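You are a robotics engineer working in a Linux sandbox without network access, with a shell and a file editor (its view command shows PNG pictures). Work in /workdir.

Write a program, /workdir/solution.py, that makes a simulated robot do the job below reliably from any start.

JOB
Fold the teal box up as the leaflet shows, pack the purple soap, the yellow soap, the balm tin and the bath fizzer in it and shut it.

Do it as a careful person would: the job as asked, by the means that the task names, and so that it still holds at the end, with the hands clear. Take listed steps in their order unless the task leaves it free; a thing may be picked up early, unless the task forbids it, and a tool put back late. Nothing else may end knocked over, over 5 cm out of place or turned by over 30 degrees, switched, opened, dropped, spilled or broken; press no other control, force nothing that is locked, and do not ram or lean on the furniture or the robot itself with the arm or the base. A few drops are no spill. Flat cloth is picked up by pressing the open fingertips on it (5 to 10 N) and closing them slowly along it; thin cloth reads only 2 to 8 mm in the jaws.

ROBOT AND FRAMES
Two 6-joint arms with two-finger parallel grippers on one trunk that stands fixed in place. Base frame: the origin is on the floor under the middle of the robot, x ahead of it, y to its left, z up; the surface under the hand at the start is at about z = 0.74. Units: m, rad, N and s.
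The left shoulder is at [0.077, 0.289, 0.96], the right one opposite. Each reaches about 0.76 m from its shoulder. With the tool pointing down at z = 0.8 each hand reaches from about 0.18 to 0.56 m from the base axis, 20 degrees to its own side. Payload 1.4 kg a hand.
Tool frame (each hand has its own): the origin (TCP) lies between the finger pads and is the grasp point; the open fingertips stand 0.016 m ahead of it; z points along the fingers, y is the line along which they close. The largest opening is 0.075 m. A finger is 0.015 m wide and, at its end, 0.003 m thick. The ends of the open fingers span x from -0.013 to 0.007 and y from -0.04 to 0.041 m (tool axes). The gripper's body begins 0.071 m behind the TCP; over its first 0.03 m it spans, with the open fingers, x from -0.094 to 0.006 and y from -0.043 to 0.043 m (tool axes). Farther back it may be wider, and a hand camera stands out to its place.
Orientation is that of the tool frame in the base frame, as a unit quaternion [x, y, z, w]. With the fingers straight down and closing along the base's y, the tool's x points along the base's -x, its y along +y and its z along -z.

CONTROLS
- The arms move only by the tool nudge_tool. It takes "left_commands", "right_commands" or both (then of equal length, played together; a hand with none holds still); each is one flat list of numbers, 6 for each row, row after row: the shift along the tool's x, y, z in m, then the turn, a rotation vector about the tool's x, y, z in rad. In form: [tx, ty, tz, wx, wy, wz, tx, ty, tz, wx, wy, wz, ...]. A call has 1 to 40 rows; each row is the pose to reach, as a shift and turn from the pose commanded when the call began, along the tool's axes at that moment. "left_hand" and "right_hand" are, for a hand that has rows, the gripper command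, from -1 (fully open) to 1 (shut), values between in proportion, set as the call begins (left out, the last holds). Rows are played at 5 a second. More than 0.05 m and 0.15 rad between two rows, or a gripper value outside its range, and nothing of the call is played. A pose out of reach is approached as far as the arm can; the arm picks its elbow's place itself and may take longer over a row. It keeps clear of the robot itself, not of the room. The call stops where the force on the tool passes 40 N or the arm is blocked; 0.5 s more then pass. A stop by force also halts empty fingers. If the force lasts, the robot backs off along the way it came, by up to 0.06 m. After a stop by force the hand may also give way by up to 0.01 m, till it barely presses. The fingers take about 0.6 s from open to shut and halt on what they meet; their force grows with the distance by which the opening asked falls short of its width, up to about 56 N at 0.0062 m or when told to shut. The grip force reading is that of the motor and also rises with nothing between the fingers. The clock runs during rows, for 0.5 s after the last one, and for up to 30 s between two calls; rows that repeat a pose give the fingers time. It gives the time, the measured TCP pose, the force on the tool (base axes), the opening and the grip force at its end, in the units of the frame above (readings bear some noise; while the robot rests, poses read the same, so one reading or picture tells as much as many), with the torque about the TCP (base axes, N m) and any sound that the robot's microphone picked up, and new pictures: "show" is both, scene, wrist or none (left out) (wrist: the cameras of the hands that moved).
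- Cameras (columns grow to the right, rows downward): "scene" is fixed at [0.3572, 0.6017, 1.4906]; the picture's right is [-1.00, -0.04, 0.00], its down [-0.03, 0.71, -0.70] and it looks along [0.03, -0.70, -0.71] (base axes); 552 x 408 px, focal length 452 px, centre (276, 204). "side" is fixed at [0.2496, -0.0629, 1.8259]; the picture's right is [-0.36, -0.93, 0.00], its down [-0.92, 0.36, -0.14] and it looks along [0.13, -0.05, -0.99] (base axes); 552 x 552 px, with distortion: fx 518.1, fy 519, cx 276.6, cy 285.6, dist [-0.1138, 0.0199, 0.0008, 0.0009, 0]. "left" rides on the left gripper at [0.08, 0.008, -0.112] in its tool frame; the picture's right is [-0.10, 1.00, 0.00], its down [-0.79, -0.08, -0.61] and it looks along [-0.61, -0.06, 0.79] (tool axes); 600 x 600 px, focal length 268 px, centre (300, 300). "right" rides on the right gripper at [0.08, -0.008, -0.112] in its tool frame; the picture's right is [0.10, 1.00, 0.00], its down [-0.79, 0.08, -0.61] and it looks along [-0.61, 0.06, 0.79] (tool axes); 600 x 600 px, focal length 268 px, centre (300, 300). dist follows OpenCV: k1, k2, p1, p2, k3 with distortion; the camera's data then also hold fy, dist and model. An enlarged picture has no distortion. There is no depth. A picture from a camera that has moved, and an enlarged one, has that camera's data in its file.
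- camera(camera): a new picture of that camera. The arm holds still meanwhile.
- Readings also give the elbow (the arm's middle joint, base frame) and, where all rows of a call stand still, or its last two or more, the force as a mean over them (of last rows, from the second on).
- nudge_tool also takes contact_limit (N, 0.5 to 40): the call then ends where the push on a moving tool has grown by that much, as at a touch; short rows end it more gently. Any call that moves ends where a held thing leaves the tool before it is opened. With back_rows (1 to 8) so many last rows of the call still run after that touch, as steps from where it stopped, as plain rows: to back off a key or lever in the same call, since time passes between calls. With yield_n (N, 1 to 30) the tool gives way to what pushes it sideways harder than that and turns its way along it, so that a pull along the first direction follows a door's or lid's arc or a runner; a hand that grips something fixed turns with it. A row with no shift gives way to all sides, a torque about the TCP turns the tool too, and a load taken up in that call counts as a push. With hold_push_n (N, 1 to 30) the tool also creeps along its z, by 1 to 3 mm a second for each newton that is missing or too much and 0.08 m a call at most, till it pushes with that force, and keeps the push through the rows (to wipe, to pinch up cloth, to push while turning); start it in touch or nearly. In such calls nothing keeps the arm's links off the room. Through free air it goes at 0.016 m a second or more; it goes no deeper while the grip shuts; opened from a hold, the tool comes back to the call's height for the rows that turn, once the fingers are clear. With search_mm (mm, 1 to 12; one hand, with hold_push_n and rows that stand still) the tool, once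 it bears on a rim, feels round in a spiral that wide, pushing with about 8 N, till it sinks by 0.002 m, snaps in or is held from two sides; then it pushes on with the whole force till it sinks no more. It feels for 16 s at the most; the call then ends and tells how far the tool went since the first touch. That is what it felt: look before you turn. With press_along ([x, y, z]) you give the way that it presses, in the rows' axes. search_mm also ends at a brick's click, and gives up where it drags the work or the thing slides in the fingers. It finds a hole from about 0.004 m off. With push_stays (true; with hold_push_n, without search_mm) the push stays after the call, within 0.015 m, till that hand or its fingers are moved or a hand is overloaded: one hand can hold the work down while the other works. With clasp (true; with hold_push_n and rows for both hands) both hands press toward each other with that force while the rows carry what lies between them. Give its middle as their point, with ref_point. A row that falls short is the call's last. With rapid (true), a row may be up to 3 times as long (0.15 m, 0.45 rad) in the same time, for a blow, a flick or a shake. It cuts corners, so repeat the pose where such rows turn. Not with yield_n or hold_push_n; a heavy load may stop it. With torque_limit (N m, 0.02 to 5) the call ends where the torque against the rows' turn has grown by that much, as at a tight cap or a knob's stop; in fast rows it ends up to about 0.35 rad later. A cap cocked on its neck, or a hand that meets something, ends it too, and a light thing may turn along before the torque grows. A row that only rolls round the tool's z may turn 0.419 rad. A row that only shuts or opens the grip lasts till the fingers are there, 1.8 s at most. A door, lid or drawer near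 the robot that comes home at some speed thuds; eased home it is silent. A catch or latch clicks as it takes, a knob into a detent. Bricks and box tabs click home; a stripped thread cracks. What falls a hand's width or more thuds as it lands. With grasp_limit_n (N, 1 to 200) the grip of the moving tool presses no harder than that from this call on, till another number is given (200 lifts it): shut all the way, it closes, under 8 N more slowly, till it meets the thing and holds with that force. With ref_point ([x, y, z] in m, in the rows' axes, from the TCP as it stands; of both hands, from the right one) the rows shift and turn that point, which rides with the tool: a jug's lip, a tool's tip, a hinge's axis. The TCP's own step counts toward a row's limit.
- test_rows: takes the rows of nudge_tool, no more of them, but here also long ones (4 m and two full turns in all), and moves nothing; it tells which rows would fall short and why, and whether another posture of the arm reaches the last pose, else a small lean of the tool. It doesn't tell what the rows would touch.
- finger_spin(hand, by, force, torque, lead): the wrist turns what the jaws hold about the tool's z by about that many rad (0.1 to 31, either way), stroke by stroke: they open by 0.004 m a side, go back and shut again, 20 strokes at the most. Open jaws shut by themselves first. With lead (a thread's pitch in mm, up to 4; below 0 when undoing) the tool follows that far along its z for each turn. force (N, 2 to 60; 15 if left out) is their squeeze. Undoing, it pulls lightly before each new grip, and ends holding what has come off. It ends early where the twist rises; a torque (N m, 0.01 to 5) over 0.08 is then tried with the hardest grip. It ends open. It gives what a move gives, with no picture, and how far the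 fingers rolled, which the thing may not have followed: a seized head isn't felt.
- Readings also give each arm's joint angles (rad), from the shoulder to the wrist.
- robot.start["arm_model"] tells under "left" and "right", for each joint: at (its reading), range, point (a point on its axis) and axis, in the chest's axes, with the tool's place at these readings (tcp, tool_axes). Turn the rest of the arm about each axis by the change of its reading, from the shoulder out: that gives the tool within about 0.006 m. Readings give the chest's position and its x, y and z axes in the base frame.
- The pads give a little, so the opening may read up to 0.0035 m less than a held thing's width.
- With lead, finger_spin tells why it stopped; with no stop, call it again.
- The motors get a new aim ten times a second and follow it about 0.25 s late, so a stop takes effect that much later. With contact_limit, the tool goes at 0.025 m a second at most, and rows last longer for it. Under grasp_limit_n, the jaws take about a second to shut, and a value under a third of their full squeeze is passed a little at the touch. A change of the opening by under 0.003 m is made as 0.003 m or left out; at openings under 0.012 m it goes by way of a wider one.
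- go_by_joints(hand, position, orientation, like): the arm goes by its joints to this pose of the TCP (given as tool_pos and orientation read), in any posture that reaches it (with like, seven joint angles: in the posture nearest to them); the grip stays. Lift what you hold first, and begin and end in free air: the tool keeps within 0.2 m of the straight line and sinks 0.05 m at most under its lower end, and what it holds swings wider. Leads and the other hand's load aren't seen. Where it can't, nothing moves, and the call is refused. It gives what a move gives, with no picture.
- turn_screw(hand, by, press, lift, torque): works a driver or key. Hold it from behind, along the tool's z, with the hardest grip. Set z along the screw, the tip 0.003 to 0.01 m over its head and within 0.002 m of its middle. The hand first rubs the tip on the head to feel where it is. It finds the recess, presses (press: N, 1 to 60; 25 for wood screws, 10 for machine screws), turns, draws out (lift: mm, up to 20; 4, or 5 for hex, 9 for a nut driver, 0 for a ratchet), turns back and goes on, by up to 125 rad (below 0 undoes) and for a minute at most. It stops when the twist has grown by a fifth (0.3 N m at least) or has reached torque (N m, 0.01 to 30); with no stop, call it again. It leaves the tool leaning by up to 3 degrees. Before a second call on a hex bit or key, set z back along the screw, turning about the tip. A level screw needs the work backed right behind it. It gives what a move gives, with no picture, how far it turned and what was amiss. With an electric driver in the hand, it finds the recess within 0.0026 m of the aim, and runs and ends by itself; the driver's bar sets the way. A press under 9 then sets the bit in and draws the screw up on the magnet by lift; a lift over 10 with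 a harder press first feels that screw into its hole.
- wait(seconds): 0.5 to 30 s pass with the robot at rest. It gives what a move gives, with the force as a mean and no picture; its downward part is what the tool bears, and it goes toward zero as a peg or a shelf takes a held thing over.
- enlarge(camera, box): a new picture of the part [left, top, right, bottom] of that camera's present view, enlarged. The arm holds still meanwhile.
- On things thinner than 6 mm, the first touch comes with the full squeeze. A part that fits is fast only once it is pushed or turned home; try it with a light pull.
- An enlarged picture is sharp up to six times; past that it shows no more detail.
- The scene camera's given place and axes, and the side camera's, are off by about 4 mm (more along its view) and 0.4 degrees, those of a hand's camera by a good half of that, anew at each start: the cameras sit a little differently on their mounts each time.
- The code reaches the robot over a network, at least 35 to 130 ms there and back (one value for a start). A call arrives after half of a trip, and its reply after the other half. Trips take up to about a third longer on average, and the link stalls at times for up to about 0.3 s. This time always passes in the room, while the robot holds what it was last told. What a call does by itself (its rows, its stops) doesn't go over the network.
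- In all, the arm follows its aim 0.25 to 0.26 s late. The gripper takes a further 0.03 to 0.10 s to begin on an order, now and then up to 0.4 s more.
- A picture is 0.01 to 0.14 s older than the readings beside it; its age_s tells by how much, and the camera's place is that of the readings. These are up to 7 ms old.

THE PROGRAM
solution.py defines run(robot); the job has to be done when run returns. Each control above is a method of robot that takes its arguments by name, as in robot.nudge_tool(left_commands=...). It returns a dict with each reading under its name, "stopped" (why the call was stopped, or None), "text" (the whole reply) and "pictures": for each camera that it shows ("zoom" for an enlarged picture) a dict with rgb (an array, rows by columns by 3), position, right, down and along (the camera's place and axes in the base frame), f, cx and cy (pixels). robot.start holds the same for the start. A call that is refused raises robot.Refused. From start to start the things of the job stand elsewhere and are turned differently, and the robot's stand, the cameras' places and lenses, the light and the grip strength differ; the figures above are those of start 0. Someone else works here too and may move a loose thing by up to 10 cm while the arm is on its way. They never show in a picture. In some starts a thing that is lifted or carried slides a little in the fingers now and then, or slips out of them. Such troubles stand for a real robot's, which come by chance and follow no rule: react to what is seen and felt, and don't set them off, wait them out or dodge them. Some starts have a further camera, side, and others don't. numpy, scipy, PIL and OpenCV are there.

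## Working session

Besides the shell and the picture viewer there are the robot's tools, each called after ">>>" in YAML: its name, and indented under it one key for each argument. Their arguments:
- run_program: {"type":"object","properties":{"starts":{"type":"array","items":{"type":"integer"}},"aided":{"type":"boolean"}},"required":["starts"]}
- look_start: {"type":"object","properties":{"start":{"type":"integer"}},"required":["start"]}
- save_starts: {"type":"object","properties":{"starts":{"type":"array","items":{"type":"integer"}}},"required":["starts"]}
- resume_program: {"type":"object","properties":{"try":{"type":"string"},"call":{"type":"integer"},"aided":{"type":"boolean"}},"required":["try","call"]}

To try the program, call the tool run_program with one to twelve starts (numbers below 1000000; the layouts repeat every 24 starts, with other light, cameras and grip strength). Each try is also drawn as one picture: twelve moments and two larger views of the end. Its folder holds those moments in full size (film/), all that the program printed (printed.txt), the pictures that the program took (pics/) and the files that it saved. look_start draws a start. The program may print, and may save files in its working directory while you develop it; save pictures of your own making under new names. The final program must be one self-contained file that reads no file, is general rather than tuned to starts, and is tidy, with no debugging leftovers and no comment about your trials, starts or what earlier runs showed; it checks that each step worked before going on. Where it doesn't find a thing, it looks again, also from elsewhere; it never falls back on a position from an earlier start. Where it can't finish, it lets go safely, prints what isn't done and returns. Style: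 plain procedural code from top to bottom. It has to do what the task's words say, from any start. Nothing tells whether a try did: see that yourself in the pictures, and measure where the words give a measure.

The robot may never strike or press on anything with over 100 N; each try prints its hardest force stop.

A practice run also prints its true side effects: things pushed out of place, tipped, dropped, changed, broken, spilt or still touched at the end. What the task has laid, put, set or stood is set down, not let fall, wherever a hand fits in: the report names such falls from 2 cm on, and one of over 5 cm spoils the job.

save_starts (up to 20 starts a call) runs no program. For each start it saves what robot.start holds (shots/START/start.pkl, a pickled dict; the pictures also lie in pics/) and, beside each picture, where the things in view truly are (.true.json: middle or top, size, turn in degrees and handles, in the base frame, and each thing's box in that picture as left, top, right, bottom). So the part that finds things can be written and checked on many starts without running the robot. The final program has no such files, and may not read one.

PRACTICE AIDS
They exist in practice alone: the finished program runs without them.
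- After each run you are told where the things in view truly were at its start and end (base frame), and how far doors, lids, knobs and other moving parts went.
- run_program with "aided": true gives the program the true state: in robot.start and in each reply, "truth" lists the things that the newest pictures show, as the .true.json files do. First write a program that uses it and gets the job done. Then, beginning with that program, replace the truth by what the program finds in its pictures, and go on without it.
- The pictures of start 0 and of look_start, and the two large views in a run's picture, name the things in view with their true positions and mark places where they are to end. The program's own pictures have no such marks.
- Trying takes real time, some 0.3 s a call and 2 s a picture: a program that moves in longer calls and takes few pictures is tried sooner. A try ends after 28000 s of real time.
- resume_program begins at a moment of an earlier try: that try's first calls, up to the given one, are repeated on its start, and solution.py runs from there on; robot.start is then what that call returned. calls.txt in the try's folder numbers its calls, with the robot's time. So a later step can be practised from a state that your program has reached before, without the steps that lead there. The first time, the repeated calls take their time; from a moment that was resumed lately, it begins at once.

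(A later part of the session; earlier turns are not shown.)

```bash
cd /workdir; ls; wc -l src/* dev/*; cat src/a_arm.py
```

```text
__pycache__
dev
pics
runs
shots
solution.py
src
start0
   254 src/a_arm.py
   300 src/b_see.py
    79 src/bb_things.py
   377 src/c_fold.py
   134 src/d_carry.py
     2 dev/b.sh
  1158 dev/cal.pkl
    20 dev/e1.py
    13 dev/e10.py
    18 dev/e2.py
    27 dev/e3.py
    14 dev/e4.py
    15 dev/e5.py
    20 dev/e6.py
    28 dev/e7.py
    13 dev/e8.py
    17 dev/e9.py
    59 dev/harness.py
     3 dev/l.sh
   131 dev/lib0.py
     3 dev/m.sh
     5 dev/main.py
     4 dev/s.sh
    12 dev/sheet.py
    23 dev/t1.py
    30 dev/t10.py
    12 dev/t2.py
    26 dev/t3.py
    29 dev/t4.py
    28 dev/t5.py
    16 dev/t6.py
    22 dev/t7.py
    14 dev/t8.py
    26 dev/t9.py
   108 dev/vis0.py
  3040 total
"""Fold the teal mailer box as its leaflet shows, pack the four things in it and shut it."""
from types import SimpleNamespace

import cv2
import numpy as np
from scipy.spatial.transform import Rotation

S = SimpleNamespace()  # what is known of the robot, the box and the things to pack
HANDS = ('left', 'right')
SIGN = {'left': 1, 'right': -1}
OTHER = {'left': 'right', 'right': 'left'}
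TABLE = 0.74


class Failed(Exception):
    """A step could not be done."""


# ---------------------------------------------------------------- poses

def pose(R, p):
    M = np.eye(4)
    M[:3, :3], M[:3, 3] = R, p
    return M


def turn(v):
    return Rotation.from_rotvec(v).as_matrix()


def rotvec(R):
    return Rotation.from_matrix(R).as_rotvec()


def Rx(deg):
    return turn([np.radians(deg), 0, 0])


def Ry(deg):
    return turn([0, np.radians(deg), 0])


def Rz(deg):
    return turn([0, 0, np.radians(deg)])


def apply(M, p):
    return np.asarray(p, float) @ M[:3, :3].T + M[:3, 3]


def between(A, B, t):
    R = A[:3, :3] @ turn(t * rotvec(A[:3, :3].T @ B[:3, :3]))
    return pose(R, A[:3, 3] + t * (B[:3, 3] - A[:3, 3]))


def shifted(M, d):
    return pose(M[:3, :3], M[:3, 3] + d)


def cos_sin(deg):
    return np.cos(np.radians(deg)), np.sin(np.radians(deg))


DOWN = np.diag([-1.0, 1.0, -1.0])
TIP = np.array([0.0, 0.0, 0.016])  # between the fingertips, in the tool frame


# ---------------------------------------------------------------- arms

UPPER, FORE, BEND, WRIST = 0.264, 0.25224, 0.24017, 0.074
FLANGE = np.array([0.044, 0.0, 0.1663])
JOINT_LOW = np.array([-2.57, -1.52, BEND + 0.15, -1.52, 0.05, -2.045])
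JOINT_HIGH = np.array([3.0, 2.04, 3.04, 1.52, 3.09, 2.045])
STIFFNESS = np.array([75.0, 75.0, 75.0, 11.0, 11.0, 10.0])  # N m / rad
DRAG = np.radians([0.33, 0.70, 0.62, 0.45, 0.38, 0.52])  # how far friction leaves a joint behind its aim
PLAY = np.radians([0.18, 0.05, 0.0, 0.08, 0.08, 0.09])  # how far a link stays behind its motor


def fk(h, q):
    s = SIGN[h]
    A = turn([0, 0, -s * q[0]])
    angles = np.array([q[1], q[1] + q[2] - BEND, q[1] + q[2] + q[3]])
    links = np.array([UPPER, FORE, WRIST])
    R = A @ turn([0, angles[2], 0]) @ turn([-s * (q[4] - np.pi / 2), 0, 0]) @ turn([0, 0, -s * q[5]])
    return pose(R, A @ [0.02 + links @ np.sin(angles), 0, links @ np.cos(angles)] + [0.06, 0.3 * s, 0.96] + R @ FLANGE)


def ik(h, M):
    s = SIGN[h]
    p = apply(M, -FLANGE) - [0.06, 0.3 * s, 0.96]
    yaw = np.arctan2(p[1], p[0])
    R = turn([0, 0, -yaw]) @ M[:3, :3]
    pitch = np.arctan2(R[0, 2], R[2, 2]) % (2 * np.pi)
    lean = np.arcsin(np.clip(R[1, 2], -1, 1))
    u, w = np.hypot(p[0], p[1]) - 0.02 - WRIST * np.sin(pitch), p[2] - WRIST * np.cos(pitch)
    elbow = np.arccos(np.clip((u * u + w * w - UPPER ** 2 - FORE ** 2) / (2 * UPPER * FORE), -1, 1))
    shoulder = np.arctan2(u, w) - np.arctan2(FORE * np.sin(elbow), UPPER + FORE * np.cos(elbow))
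    x = (turn([0, pitch, 0]) @ turn([-lean, 0, 0])).T @ R[:, 0]
    return np.array([-s * yaw, shoulder, elbow + BEND, pitch - shoulder - elbow - BEND,
                     np.pi / 2 + s * lean, -s * np.arctan2(x[1], x[0])])


def reach_margin(h, M):
    """Degrees left to the nearest joint limit or to the stretched arm."""
    q = ik(h, M)
    return np.degrees(min((q - JOINT_LOW).min(), (JOINT_HIGH - q).min()))


def jacobian(h, q, point):
    here = apply(fk(h, q), point)
    return np.array([(apply(fk(h, q + d), point) - here) / 1e-5 for d in 1e-5 * np.eye(6)]).T


def reading(h):
    return pose(Rotation.from_quat(S.reply[h + '_orientation']).as_matrix(), S.reply[h + '_tool_pos'])


def link_joints(h):
    return ik(h, reading(h)) - PLAY * S.way[h]


def true_pose(h, q, calibration):
    return shifted(fk(h, q + calibration[:6]), calibration[6:9])


def where(h):
    return true_pose(h, link_joints(h), S.calibration[h])


def joints_for(h, M):
    return ik(h, shifted(M, -S.calibration[h][6:9])) - S.calibration[h][:6]


def aimed(h):
    return true_pose(h, S.aim[h], S.calibration[h])


def pressing(h, M, force, point=TIP):
    """The pose to aim at so that the soft arm, held up at M, presses with this force."""
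    q = ik(h, M)
    return fk(h, q + jacobian(h, q, point).T @ np.asarray(force, float) / STIFFNESS)


def felt(h, point=TIP):
    """The force that the hand exerts, from how far the joints are from their aim."""
    q = link_joints(h)
    weight = 1 / np.array([0.5, 1, 1, 0.12, 0.12, 0.1])
    torque = STIFFNESS * (S.aim[h] - q)
    return np.linalg.lstsq(jacobian(h, q, point).T * weight[:, None], torque * weight, rcond=None)[0]


def take_stock(h):
    """Take the arm's commanded pose to be the measured one."""
    S.command[h] = reading(h)
    S.aim[h] = ik(h, S.command[h])
    S.way[h] = np.zeros(6)


def begin(robot):
    S.robot, S.reply, S.sounds = robot, robot.start, []
    S.command, S.aim, S.way, S.adrift = {}, {}, {}, set()
    S.calibration = {h: np.zeros(15) for h in HANDS}
    for h in HANDS:
        take_stock(h)


def note(reply):
    S.reply = reply
    S.sounds += [line for line in reply['text'].lower().split('\n') if 'click' in line]


def row_count(A, B, step):
    d = np.linalg.inv(A) @ B
    return max(1, int(np.ceil(max(np.linalg.norm(d[:3, 3]), 0.33 * np.linalg.norm(rotvec(d[:3, :3]))) / step - 1e-6)))


def play_rows(rows, gap, options):
    """Play rows of joint angles, leading each joint by its friction."""
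    commands = [{h: S.command[h] for h in rows}]
    for row in zip(*rows.values()):
        last, goal = commands[-1], {}
        for h, q in zip(rows, row):
            S.way[h] = np.clip(S.way[h] + np.clip(3 * (q - S.aim[h]) / DRAG, -1, 1), -1, 1)
            S.aim[h] = q
            goal[h] = fk(h, np.clip(q + S.way[h] * (DRAG + PLAY), JOINT_LOW, JOINT_HIGH))
        count = max(row_count(last[h], goal[h], 0.047) for h in rows)
        commands += [{h: between(last[h], goal[h], (i + 1) / count) for h in rows} for i in range(count)]
    for first in range(1, len(commands), 40):
        call = {h + '_hand': float(np.clip(1 - 2 * gap[h] / 0.075, -1, 1)) for h in gap}
        for h in rows:
            steps = [np.linalg.inv(S.command[h]) @ row[h] for row in commands[first:first + 40]]
            call[h + '_commands'] = [float(x) for M in steps for x in (*M[:3, 3], *rotvec(M[:3, :3]))]
            S.command[h] = S.command[h] @ steps[-1]
        note(S.robot.nudge_tool(**call, **options))
        if S.reply['stopped'] or 'out of reach' in S.reply['text']:
            for h in rows:
                take_stock(h)
                S.adrift.add(h)
            raise Failed('a move was cut short')


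def move(paths, gap=None, step=0.033, by_joints=False, linger=0, **options):
    """Take the hands through their poses together, at `step` metres a row; `gap` sets the jaws."""
    gap = gap or {}
    paths = {h: p if isinstance(p, list) else [p] for h, p in paths.items()}
    paths.update({h: [aimed(h)] for h in gap if h not in paths})
    rows = {h: [] for h in paths}
    last = {h: aimed(h) for h in paths}
    for i in range(max(len(p) for p in paths.values())):
        goal = {h: p[min(i, len(p) - 1)] for h, p in paths.items()}
        count = max(row_count(last[h], goal[h], step) for h in paths)
        for h in paths:
            a, b = joints_for(h, last[h]), joints_for(h, goal[h])
            for t in np.arange(1, count + 1) / count:
                rows[h].append(a + t * (b - a) if by_joints else joints_for(h, between(last[h], goal[h], t)))
        last = goal
    play_rows({h: r + r[-1:] * linger for h, r in rows.items()}, gap, options)


def settle(goals, within=0.0015):
    """Bring hands that are in free air right to their poses."""
    for _ in range(2):
        off = [h for h, M in goals.items() if np.linalg.norm(apply(where(h), TIP) - apply(M, TIP)) > within]
        if not off:
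            return
        rows = {}
        for h in off:
            error = joints_for(h, goals[h]) - link_joints(h)
            rows[h] = [S.aim[h] + np.where(error * S.way[h] > 0, error, 0.5 * error)] * 2
        play_rows(rows, {}, {})


def push_along(h, path, most, step=0.012):
    """Take a hand through its poses one by one, each time leading it by the resistance that it feels."""
    for M in path:
        force = felt(h)
        move({h: pressing(h, M, force * min(1, most / (np.linalg.norm(force) + 1e-6)))}, step=step)


def regain(h):
    """After a move was cut short, give the hand a commanded pose that is known again."""
    M = fk(h, S.aim[h])
    note(S.robot.go_by_joints(hand=h, position=M[:3, 3].tolist(),
                              orientation=Rotation.from_matrix(M[:3, :3]).as_quat().tolist()))
    S.command[h], S.way[h] = M, np.zeros(6)
    S.adrift.discard(h)


def pause(seconds):
    note(S.robot.wait(seconds=seconds))


def jaws(h):
    return S.reply[h + '_grip_width']
```

```bash
cd /workdir; cat src/c_fold.py
```

```text
# ---------------------------------------------------------------- looking round

OPEN, SHUT = 0.075, 0.0
AJAR = 0.04


def own_side(h, M):
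    """A pose given for the left hand, mirrored if the hand is the right one."""
    flip = np.diag([1.0, SIGN[h], 1.0, 1.0])
    return flip @ M @ flip


def home(h):
    return own_side(h, pose(DOWN, [0.30, 0.14, 0.95]))


def aside(h):
    return own_side(h, pose(DOWN, [0.30, 0.25, 0.95]))


def go_home(hands=HANDS):
    move({h: home(h) for h in hands}, {h: OPEN for h in hands}, by_joints=True)
    for h in S.adrift & set(hands):
        regain(h)


def survey():
    """Pictures from both hands in postures like those of the work."""
    views = []
    for place, R in (((0.30, 0.14, 0.95), DOWN), ((0.27, 0.13, 0.86), DOWN), ((0.42, 0.13, 0.86), DOWN),
                     ((0.38, 0.16, 0.86), Rz(-90) @ DOWN), ((0.40, 0.15, 0.86), Rx(-40) @ Rz(-90) @ DOWN),
                     ((0.36, 0.15, 0.84), Rx(-45) @ DOWN), ((0.38, 0.13, 0.93), Ry(-30) @ DOWN),
                     ((0.31, 0.14, 0.88), Rz(25) @ DOWN)):
        move({h: own_side(h, pose(R, place)) for h in HANDS}, {h: OPEN for h in HANDS}, by_joints=True, linger=1)
        views += take_views()
    return views


def find_blank():
    S.balance = {}
    for _ in range(3):
        views = survey()
        if calibrate(views):
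            return views
    raise Failed('the flat box was not found')


def look(hinges=(), hands=HANDS):
    """Measure the box from where the hands are; if that fails, from above."""
    if locate(take_views(hands), hinges):
        return
    raise Failed('the box was lost from sight')


# ---------------------------------------------------------------- working on the box

def on_box(h, R, place, point=TIP, force=(0, 0, 0)):
    """The aim that puts a point of the tool at a place on the box and presses there, all in the box frame.

    R, place, point and force are given for the left hand and mirrored for the right one."""
    B = box_frame()
    flip = np.array([1, SIGN[h], 1])
    M = B @ own_side(h, pose(R, place - R @ point))
    return pressing(h, M, B[:3, :3] @ (flip * force), flip * point)


def in_box(h, point=TIP):
    """Where a point of the tool is in the box frame, mirrored for the right hand."""
    flip = np.array([1, SIGN[h], 1])
    return flip * apply(np.linalg.inv(box_frame()) @ where(h), flip * point)


def rise(hands, height=0.11, gap=None):
    """Lift the fingertips straight up to a height above the table."""
    move({h: shifted(aimed(h), [0, 0, max(0.0, TABLE + height - apply(aimed(h), TIP)[2])]) for h in hands}, gap)


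def holding(h, height=0.0, force=0.0):
    """The shut fingers on the base, out of the other hand's way."""
    return on_box(h, Rx(-22) @ DOWN, (0, 0.058, HALF + 0.0013 + height), force=(0, 0, -force))


def hold_base(h, force):
    move({h: [holding(h, 0.015), holding(h), holding(h, 0, force)]}, step=0.015)


WORK_PLACE = np.array([0.41, 0.06, 0.0])


def slide_blank():
    """Press on the flat blank with both hands and slide it to the work place."""
    start = S.place.copy()
    spots = {h: [0.04, 0, HALF + 0.001] + turn([0, 0, -start[2] / 2]) @ [0, 0.085 * SIGN[h], 0] for h in HANDS}

    def on_blank(place, height, force, drag=0):
        aims = {}
        for h in HANDS:
            R = own_side(h, pose(Rx(-15) @ Rz(-30) @ DOWN, 0))[:3, :3]
            tip = apply(box_frame(place), spots[h] + [0, 0, height])
            aims[h] = pressing(h, pose(R, tip - R @ TIP), drag * np.clip(felt(h), -4, 4) * [1, 1, 0] - [0, 0, force])
        return aims

    move(on_blank(start, 0.06, 0), {h: SHUT for h in HANDS}, by_joints=True)
    steps = [on_blank(start, 0.01, 0), on_blank(start, 0, 0), on_blank(start, 0, 5)]
    move({h: [step[h] for step in steps] for h in HANDS}, step=0.012)
    for t in (0.15, 0.35, 0.55, 0.78, 1, 1):
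        move(on_blank(start + (WORK_PLACE - start) * [t * t, t, t], 0, 5, 1), step=0.012)
    S.place = WORK_PLACE.copy()
    LOG('slid', [(in_box(h) - spots[h] * [1, SIGN[h], 1], felt(h).round(1)) for h in HANDS], TRUE('left', 'box'))
    steps = [on_blank(S.place, 0.002, 0), on_blank(S.place, 0.06, 0)]
    move({h: [step[h] for step in steps] for h in HANDS})


def place_blank():
    for _ in range(4):
        look()
        off = S.place - WORK_PLACE
        LOG('off', off)
        if np.linalg.norm(off[:2]) < 0.016 and abs(off[2]) < 0.09:
            return
        slide_blank()
    raise Failed('the flat box could not be slid into reach')


def hinge(name, along=0.0):
    """A crease's frame: x along it, y toward the flat flap's edge, z out of the inner face of its parent."""
    p = PANELS[name]
    axes = np.c_[p.axis, np.cross([0, 0, 1], p.axis), [0, 0, 1]]
    return panel_poses(S.place, S.folds)[p.parent] @ pose(axes, p.point + along * p.axis)


def at_hinge(h, F, camera, lean, place, point, force=(0, 0)):
    """The aim for a hand that closes across the crease F, leans outward and has its camera toward `camera` degrees.

    `point` is (outward, up) from between the fingertips along the hand's axes; it is put at `place`, (y, z) in F."""
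    flip = 1 if F[:2, 0] @ cos_sin(camera) < 0 else -1
    R = Rx(-lean) @ Rz(90 - 90 * flip) @ DOWN
    tool_point = TIP + [0, flip * point[0], -point[1]]
    return pressing(h, F @ pose(R, [0, *place] - R @ tool_point), F[:3, :3] @ [0, *force], tool_point)


def in_hinge(h, F, outward=0.0):
    """Where the point this far outward from between the fingertips is, as (y, z) in F."""
    M = np.linalg.inv(F) @ where(h)
    return apply(M, TIP + [0, np.sign(M[1, 1]) * outward, 0])[1:]


def crease(h, name, width, along, camera, roll=32, squeeze=17):
    """Break the crease of a flap that lies flat.

    One fingertip holds the card down at the crease, the other is squeezed on the flap's edge and rolls it up."""
    def astride(gap, roll, height=0.0, force=(0, 0), share=0.0):
        span = gap + 0.004
        start = np.array([min(width + 0.004 - gap, 0) - 0.002, HALF + height])
        place = start + share * span * np.array(cos_sin(roll))
        return at_hinge(h, hinge(name, along), camera, -roll, place, ((share - 0.5) * span, 0), force)

    wide = width + 0.009
    move({h: astride(wide, -4, 0.06), OTHER[h]: aside(OTHER[h])}, {h: wide}, by_joints=True)
    look([], [h])
    move({h: astride(wide, -4, 0.008)}, step=0.02)
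    settle({h: astride(wide, -4, 0.008)})
    move({h: [astride(wide, -4, 0, (0, -n), 0.5) for n in (0, 8, 20)]}, step=0.01, linger=1)
    move({}, {h: SHUT}, linger=6, grasp_limit_n=squeeze)
    gap = jaws(h)
    LOG('shut', name, jaws(h), in_hinge(h, hinge(name, along), -jaws(h) / 2), felt(h).round(1))
    if gap > width - 0.008:
        move({h: [astride(gap, -3, 0, (-2, -22), 0.1), astride(gap, 2, 0, (-3, -23))]}, step=0.006)
        move({h: [astride(gap, a, 0, (-min(8, 3 + a / 4), -24)) for a in np.linspace(8, roll, 5)]}, step=0.01, linger=3)
        LOG('rolled', jaws(h), in_hinge(h, hinge(name, along), -jaws(h) / 2), felt(h).round(1), TRUE(h, name))
        move({h: astride(gap, roll - 6, 0, (0, -4))}, step=0.02)
    move({}, {h: width + 0.02}, linger=2, grasp_limit_n=200)
    move({h: [shifted(aimed(h), [0, 0, 0.025]), astride(wide, 0, 0.07)]})
    S.folds[name] = 10
    look([name], [h])
    LOG('creased', S.folds[name], TRUE(h, name))


def fold_over(h, name, width, along, camera, holder, seconds):
    """Take a creased flap up by its edge, fold it far past upright and keep it there, so that it stays up."""
    g, F, lean, low = OTHER[h], hinge(name, along), 14, 0.62 * width

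    def finger(y, z, force=(0, 0)):
        return at_hinge(h, F, camera, lean, (y, z), (AJAR / 2, 0), force)

    def on_edge(angle):
        c, s = cos_sin(angle)
        return finger(width * c, min(low, width * (s - 0.25)))

    def on_face(angle):
        c, s = cos_sin(angle)
        return finger(low * c + HALF * s, low * s - HALF * c)

    move({h: finger(width + 0.01, 0.06), g: holder(g, 0.07)}, {h: AJAR, g: SHUT}, by_joints=True)
    move({h: [finger(width + 0.01, 0.012), finger(width + 0.008, 0)], g: [holder(g, 0.012), holder(g)]}, step=0.018)
    move({h: finger(width, -0.0005), g: holder(g, 0, 18)}, step=0.012)
    move({h: [finger(width - 0.001, 0, (-2, 0)), finger(width - 0.005, 0.005, (-4, 0))]}, step=0.01)
    for M in [on_edge(a) for a in (40, 55, 70)] + [on_face(a) for a in (85, 102, 118, 132, 138)]:
        push_along(h, [M], 11)
        LOG('up', TRUE(h, name), in_hinge(h, F, AJAR / 2), felt(h).round(1))
    pause(seconds)
    move({h: [on_face(a) for a in (125, 100, 75)] + [finger(0.016, low), finger(0.016, 0.07)],
          g: [holder(g, 0, 18)] * 3 + [holder(g), holder(g, 0.07)]}, step=0.02)
    S.folds[name] = 80
    look([name])
    LOG('set', name, S.folds[name], S.place, TRUE(h, name))


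def ear_pose(h, end, angle, force=0.0, clear=0.0, height=0.0):
    """The shut fingertips low against the outer face of an ear at this angle; `end` is -1 in front and 1 behind."""
    c, s = cos_sin(angle)
    out, inward = np.array([end * c, -s, 0]), np.array([-end * s, -c, 0])
    place = [end * 0.0733, 0.0925, 0.012 + height] + 0.037 * out - (HALF + 0.005 + clear) * inward
    lean = np.interp(angle, [30, 110], [28, 14])
    return on_box(h, Rx(-lean) @ Rz(np.interp(angle, [0, 60], [-122, -135]) if end < 0 else 20) @ DOWN, place, force=force * inward)


def fold_ear(h, end):
    name = h + (' front ear' if end < 0 else ' back ear')
    move({h: ear_pose(h, end, 0, 0, 0.02, 0.06)}, {h: SHUT}, by_joints=True)
    move({h: ear_pose(h, end, 0, 0, 0.02)}, step=0.02)
    for part in (((0, 1), (12, 2), (25, 2.5)), ((40, 1.5), (55, 1)), ((70, 1), (85, 1), (100, 1)), ((115, 1), (130 if end > 0 else 145, 1))):
        move({h: [ear_pose(h, end, a, n) for a, n in part]}, step=0.016)
        LOG(part[-1], TRUE(h, name, h + ' side'), felt(h).round(1))
    pause(4)
    move({h: [ear_pose(h, end, a, 0, 0.003) for a in (115, 95, 75)] + [ear_pose(h, end, 65, 0, 0.008, 0.06)]},
         step=0.02)
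    S.folds[name] = 80
    LOG('set', name, TRUE(h, name, h + ' side'))


def fold_ears(h):
    g = OTHER[h]
    move({g: holding(g, 0.07), h: home(h)}, {g: SHUT, h: SHUT}, by_joints=True)
    hold_base(g, 15)
    for end in (1, -1):
        fold_ear(h, end)
    move({g: [holding(g), holding(g, 0.07)]}, step=0.02)


def on_wall(h, name, along, camera, angle=90, height=0.0):
    """The fingers round a wall that stands at this angle."""
    place = 0.019 * np.array(cos_sin(angle)) + [0, height]
    return at_hinge(h, hinge(name, along), camera, 90 - angle, place, (0, 0))


def grip_wall(h, name, along, camera, force):
    angle = S.folds[name]
    move({h: on_wall(h, name, along, camera, angle, 0.06)}, {h: 0.034}, by_joints=True)
    move({h: on_wall(h, name, along, camera, angle)}, step=0.02)
    move({}, {h: SHUT}, linger=4, grasp_limit_n=force)


def let_go(h, gap=0.034):
    move({}, {h: gap}, linger=1, grasp_limit_n=200)
    rise([h], 0.085)


TURNED_PLACE = np.array([0.35, 0.02, np.pi / 2])


def turn_box():
    """Take the box by its right side and turn it, so that its front is to the right and its lid to the left."""
    start = S.place.copy()
    grip_wall('right', 'right side', 0.03, 180 + np.degrees(start[2]), 15)
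    grip = np.linalg.inv(box_frame()) @ aimed('right')
    LOG('gripped', jaws('right'))
    move({'right': [box_frame(start + t * (TURNED_PLACE - start)) @ grip for t in np.linspace(0, 1, 7)]}, step=0.02, linger=1)
    S.place = TURNED_PLACE.copy()
    let_go('right')
    look(['left side', 'right side'])


def crease_front():
    """Hold the front wall down and tip the box up over it until the crease between them gives."""
    F = hinge('front', 0.008)

    def presser(height, force=0):
        return at_hinge('right', F, 180, 30, (0.015, HALF + 0.0015 + height), (0, 0), (0, -force))

    move({'right': presser(0.07)}, {'right': SHUT}, by_joints=True)
    grip_wall('left', 'left side', 0.04, 90, 14)
    move({'right': [presser(0.012), presser(0), presser(0, 18)]}, step=0.015)
    grip = aimed('left')

    def tipped(angle, force):
        G = F @ pose(Rx(-angle), 0) @ np.linalg.inv(F)
        upright = pose(Ry(0.85 * angle * np.sign(F[:3, 0] @ grip[:3, 1])), 0)
        return pressing('left', G @ grip @ upright, force * G[:3, 2])

    for a, n in ((10, 1.5), (20, 3), (28, 3.5), (36, 3)):
        move({'left': tipped(a, n)}, step=0.012)
        LOG(a, TRUE('right', 'front wall', 'wall top'), felt('left').round(1), felt('right').round(1))
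    pause(2)
    move({'left': [tipped(a, 0) for a in (30, 20, 12)]}, step=0.015)
    move({'left': [tipped(a, 0) for a in (9, 6, 3, 0)], 'right': [presser(0, 3), presser(0.004), presser(0.01), presser(0.07)]}, step=0.015)
    let_go('left')
    S.folds['front'] = 10
    look(['front'])
    LOG('front', S.folds['front'], S.place, TRUE('right', 'front wall'))


def holding_behind(height=0.0, force=0.0):
    """The left hand's shut fingers on the base of the turned box."""
    return at_hinge('left', hinge('front', 0.012), 180, -28, (-0.108, HALF + 0.0015 + height), (0, 0), (0, -force))


def front(lean, place, point=(0, 0), force=(0, 0)):
    return at_hinge('right', hinge('front'), 180, lean, place, point, force)


def polar(radius, angle):
    return radius * np.array(cos_sin(angle))


FRONT = ('front wall', 'wall top', 'inner wall')


def crease_top():
    """Lift the front flap, grip it down to the wall's top and bend it there."""
    outer = (AJAR / 2, 0)
    move({'right': front(35, (0.106, 0.05), outer), 'left': holding_behind(0.07)}, {'right': AJAR, 'left': SHUT}, by_joints=True)
    move({'right': [front(35, (0.104, 0.012), outer), front(35, (0.102, 0.001), outer)],
          'left': [holding_behind(0.012), holding_behind()]}, step=0.018)
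    move({'right': front(35, (0.084, 0.001), outer, (-1, 0)), 'left': holding_behind(0, 18)}, step=0.012)
    LOG('under', TRUE('right', *FRONT), in_hinge('right', hinge('front'), AJAR / 2))
    move({'right': [front(35, polar(r, a), outer, polar(2, a + 90)) for r, a in ((0.072, 10), (0.058, 28), (0.046, 48))]}, step=0.014)
    LOG('lifted', TRUE('right', *FRONT), in_hinge('right', hinge('front'), AJAR / 2))
    top = polar(0.044, 55)
    move({'right': front(35, top, force=polar(2, 145))}, {'right': 0.016}, step=0.008)
    move({}, {'right': SHUT}, linger=3, grasp_limit_n=50)
    LOG('gripped', jaws('right'), TRUE('right', *FRONT), in_hinge('right', hinge('front')))
    for lean, force in ((22, -1), (10, -3), (0, -4), (-8, -3)):
        move({'right': front(lean, top, force=polar(force, 145))}, step=0.014)
        LOG(lean, TRUE('right', *FRONT), in_hinge('right', hinge('front')), felt('right').round(1))
    move({'right': front(10, top)}, step=0.025)
    move({'right': front(20, top)}, {'right': 0.05}, linger=1, grasp_limit_n=200)
    move({'right': front(30, polar(0.105, 50))}, step=0.025)
    LOG('free', TRUE('right', *FRONT))


def lock_front():
    """Push the front wall up and its flap over the ears, press the inner wall down and pinch until it clicks."""
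    def leading(gap, lean, place, force=(0, 0)):
        return front(lean, place, (-gap / 2 - 0.002, 0), force)

    def tell(tag):
        LOG(tag, jaws('right'), TRUE('right', *FRONT, 'left side', 'right side', 'left front ear', 'right front ear'), in_hinge('right', hinge('front'), -jaws('right') / 2 - 0.002), felt('right').round(1))

    wide, middling, narrow = 0.05, 0.04, 0.035
    move({'right': [leading(wide, 20, (0.11, 0.08)), leading(wide, 20, (0.095, 0.038))]}, {'right': wide})
    move({'right': [leading(wide, 20, place, (-1.5, 0)) for place in ((0.075, 0.04), (0.05, 0.055), (0.025, 0.07), (0.004, 0.076))]}, step=0.012)
    for place in ((-0.008, 0.075), (-0.015, 0.068), (-0.021, 0.060), (-0.025, 0.051), (-0.027, 0.044)):
        push_along('right', [leading(wide, 15, place)], 8)
        tell(place)
    move({'right': leading(middling, 15, (-0.031, 0.043), (-1, -7))}, {'right': middling}, step=0.004)
    tell('middling')
    for z in (0.037, 0.031, 0.025):
        push_along('right', [leading(middling, 10, (-0.033, z))], 18, 0.006)
        tell(z)
    move({'right': leading(narrow, 4, (-0.032, 0.018), (0, -7))}, {'right': narrow}, step=0.004)
    tell('narrow')
    for z in (0.012, 0.008):
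        push_along('right', [leading(narrow, 0, (-0.033, z))], 12, 0.006)
        tell(z)
    SNAP('low', ['right'])
    move({'right': front(0, (-0.0035, 0.008))}, {'right': SHUT}, step=0.004, linger=3, grasp_limit_n=20)
    tell('pinched')
    SNAP('pinched', ['right'])
    for n in (8, 18):
        move({'right': front(0, (-0.004, 0.006), (0, 0), (0, -n))}, step=0.012, linger=1)
        tell('pressed')
    move({'right': front(0, (-0.004, 0.008))}, step=0.012, linger=1)
    move({}, {'right': 0.03}, linger=2, grasp_limit_n=200)
    tell('opened')
```

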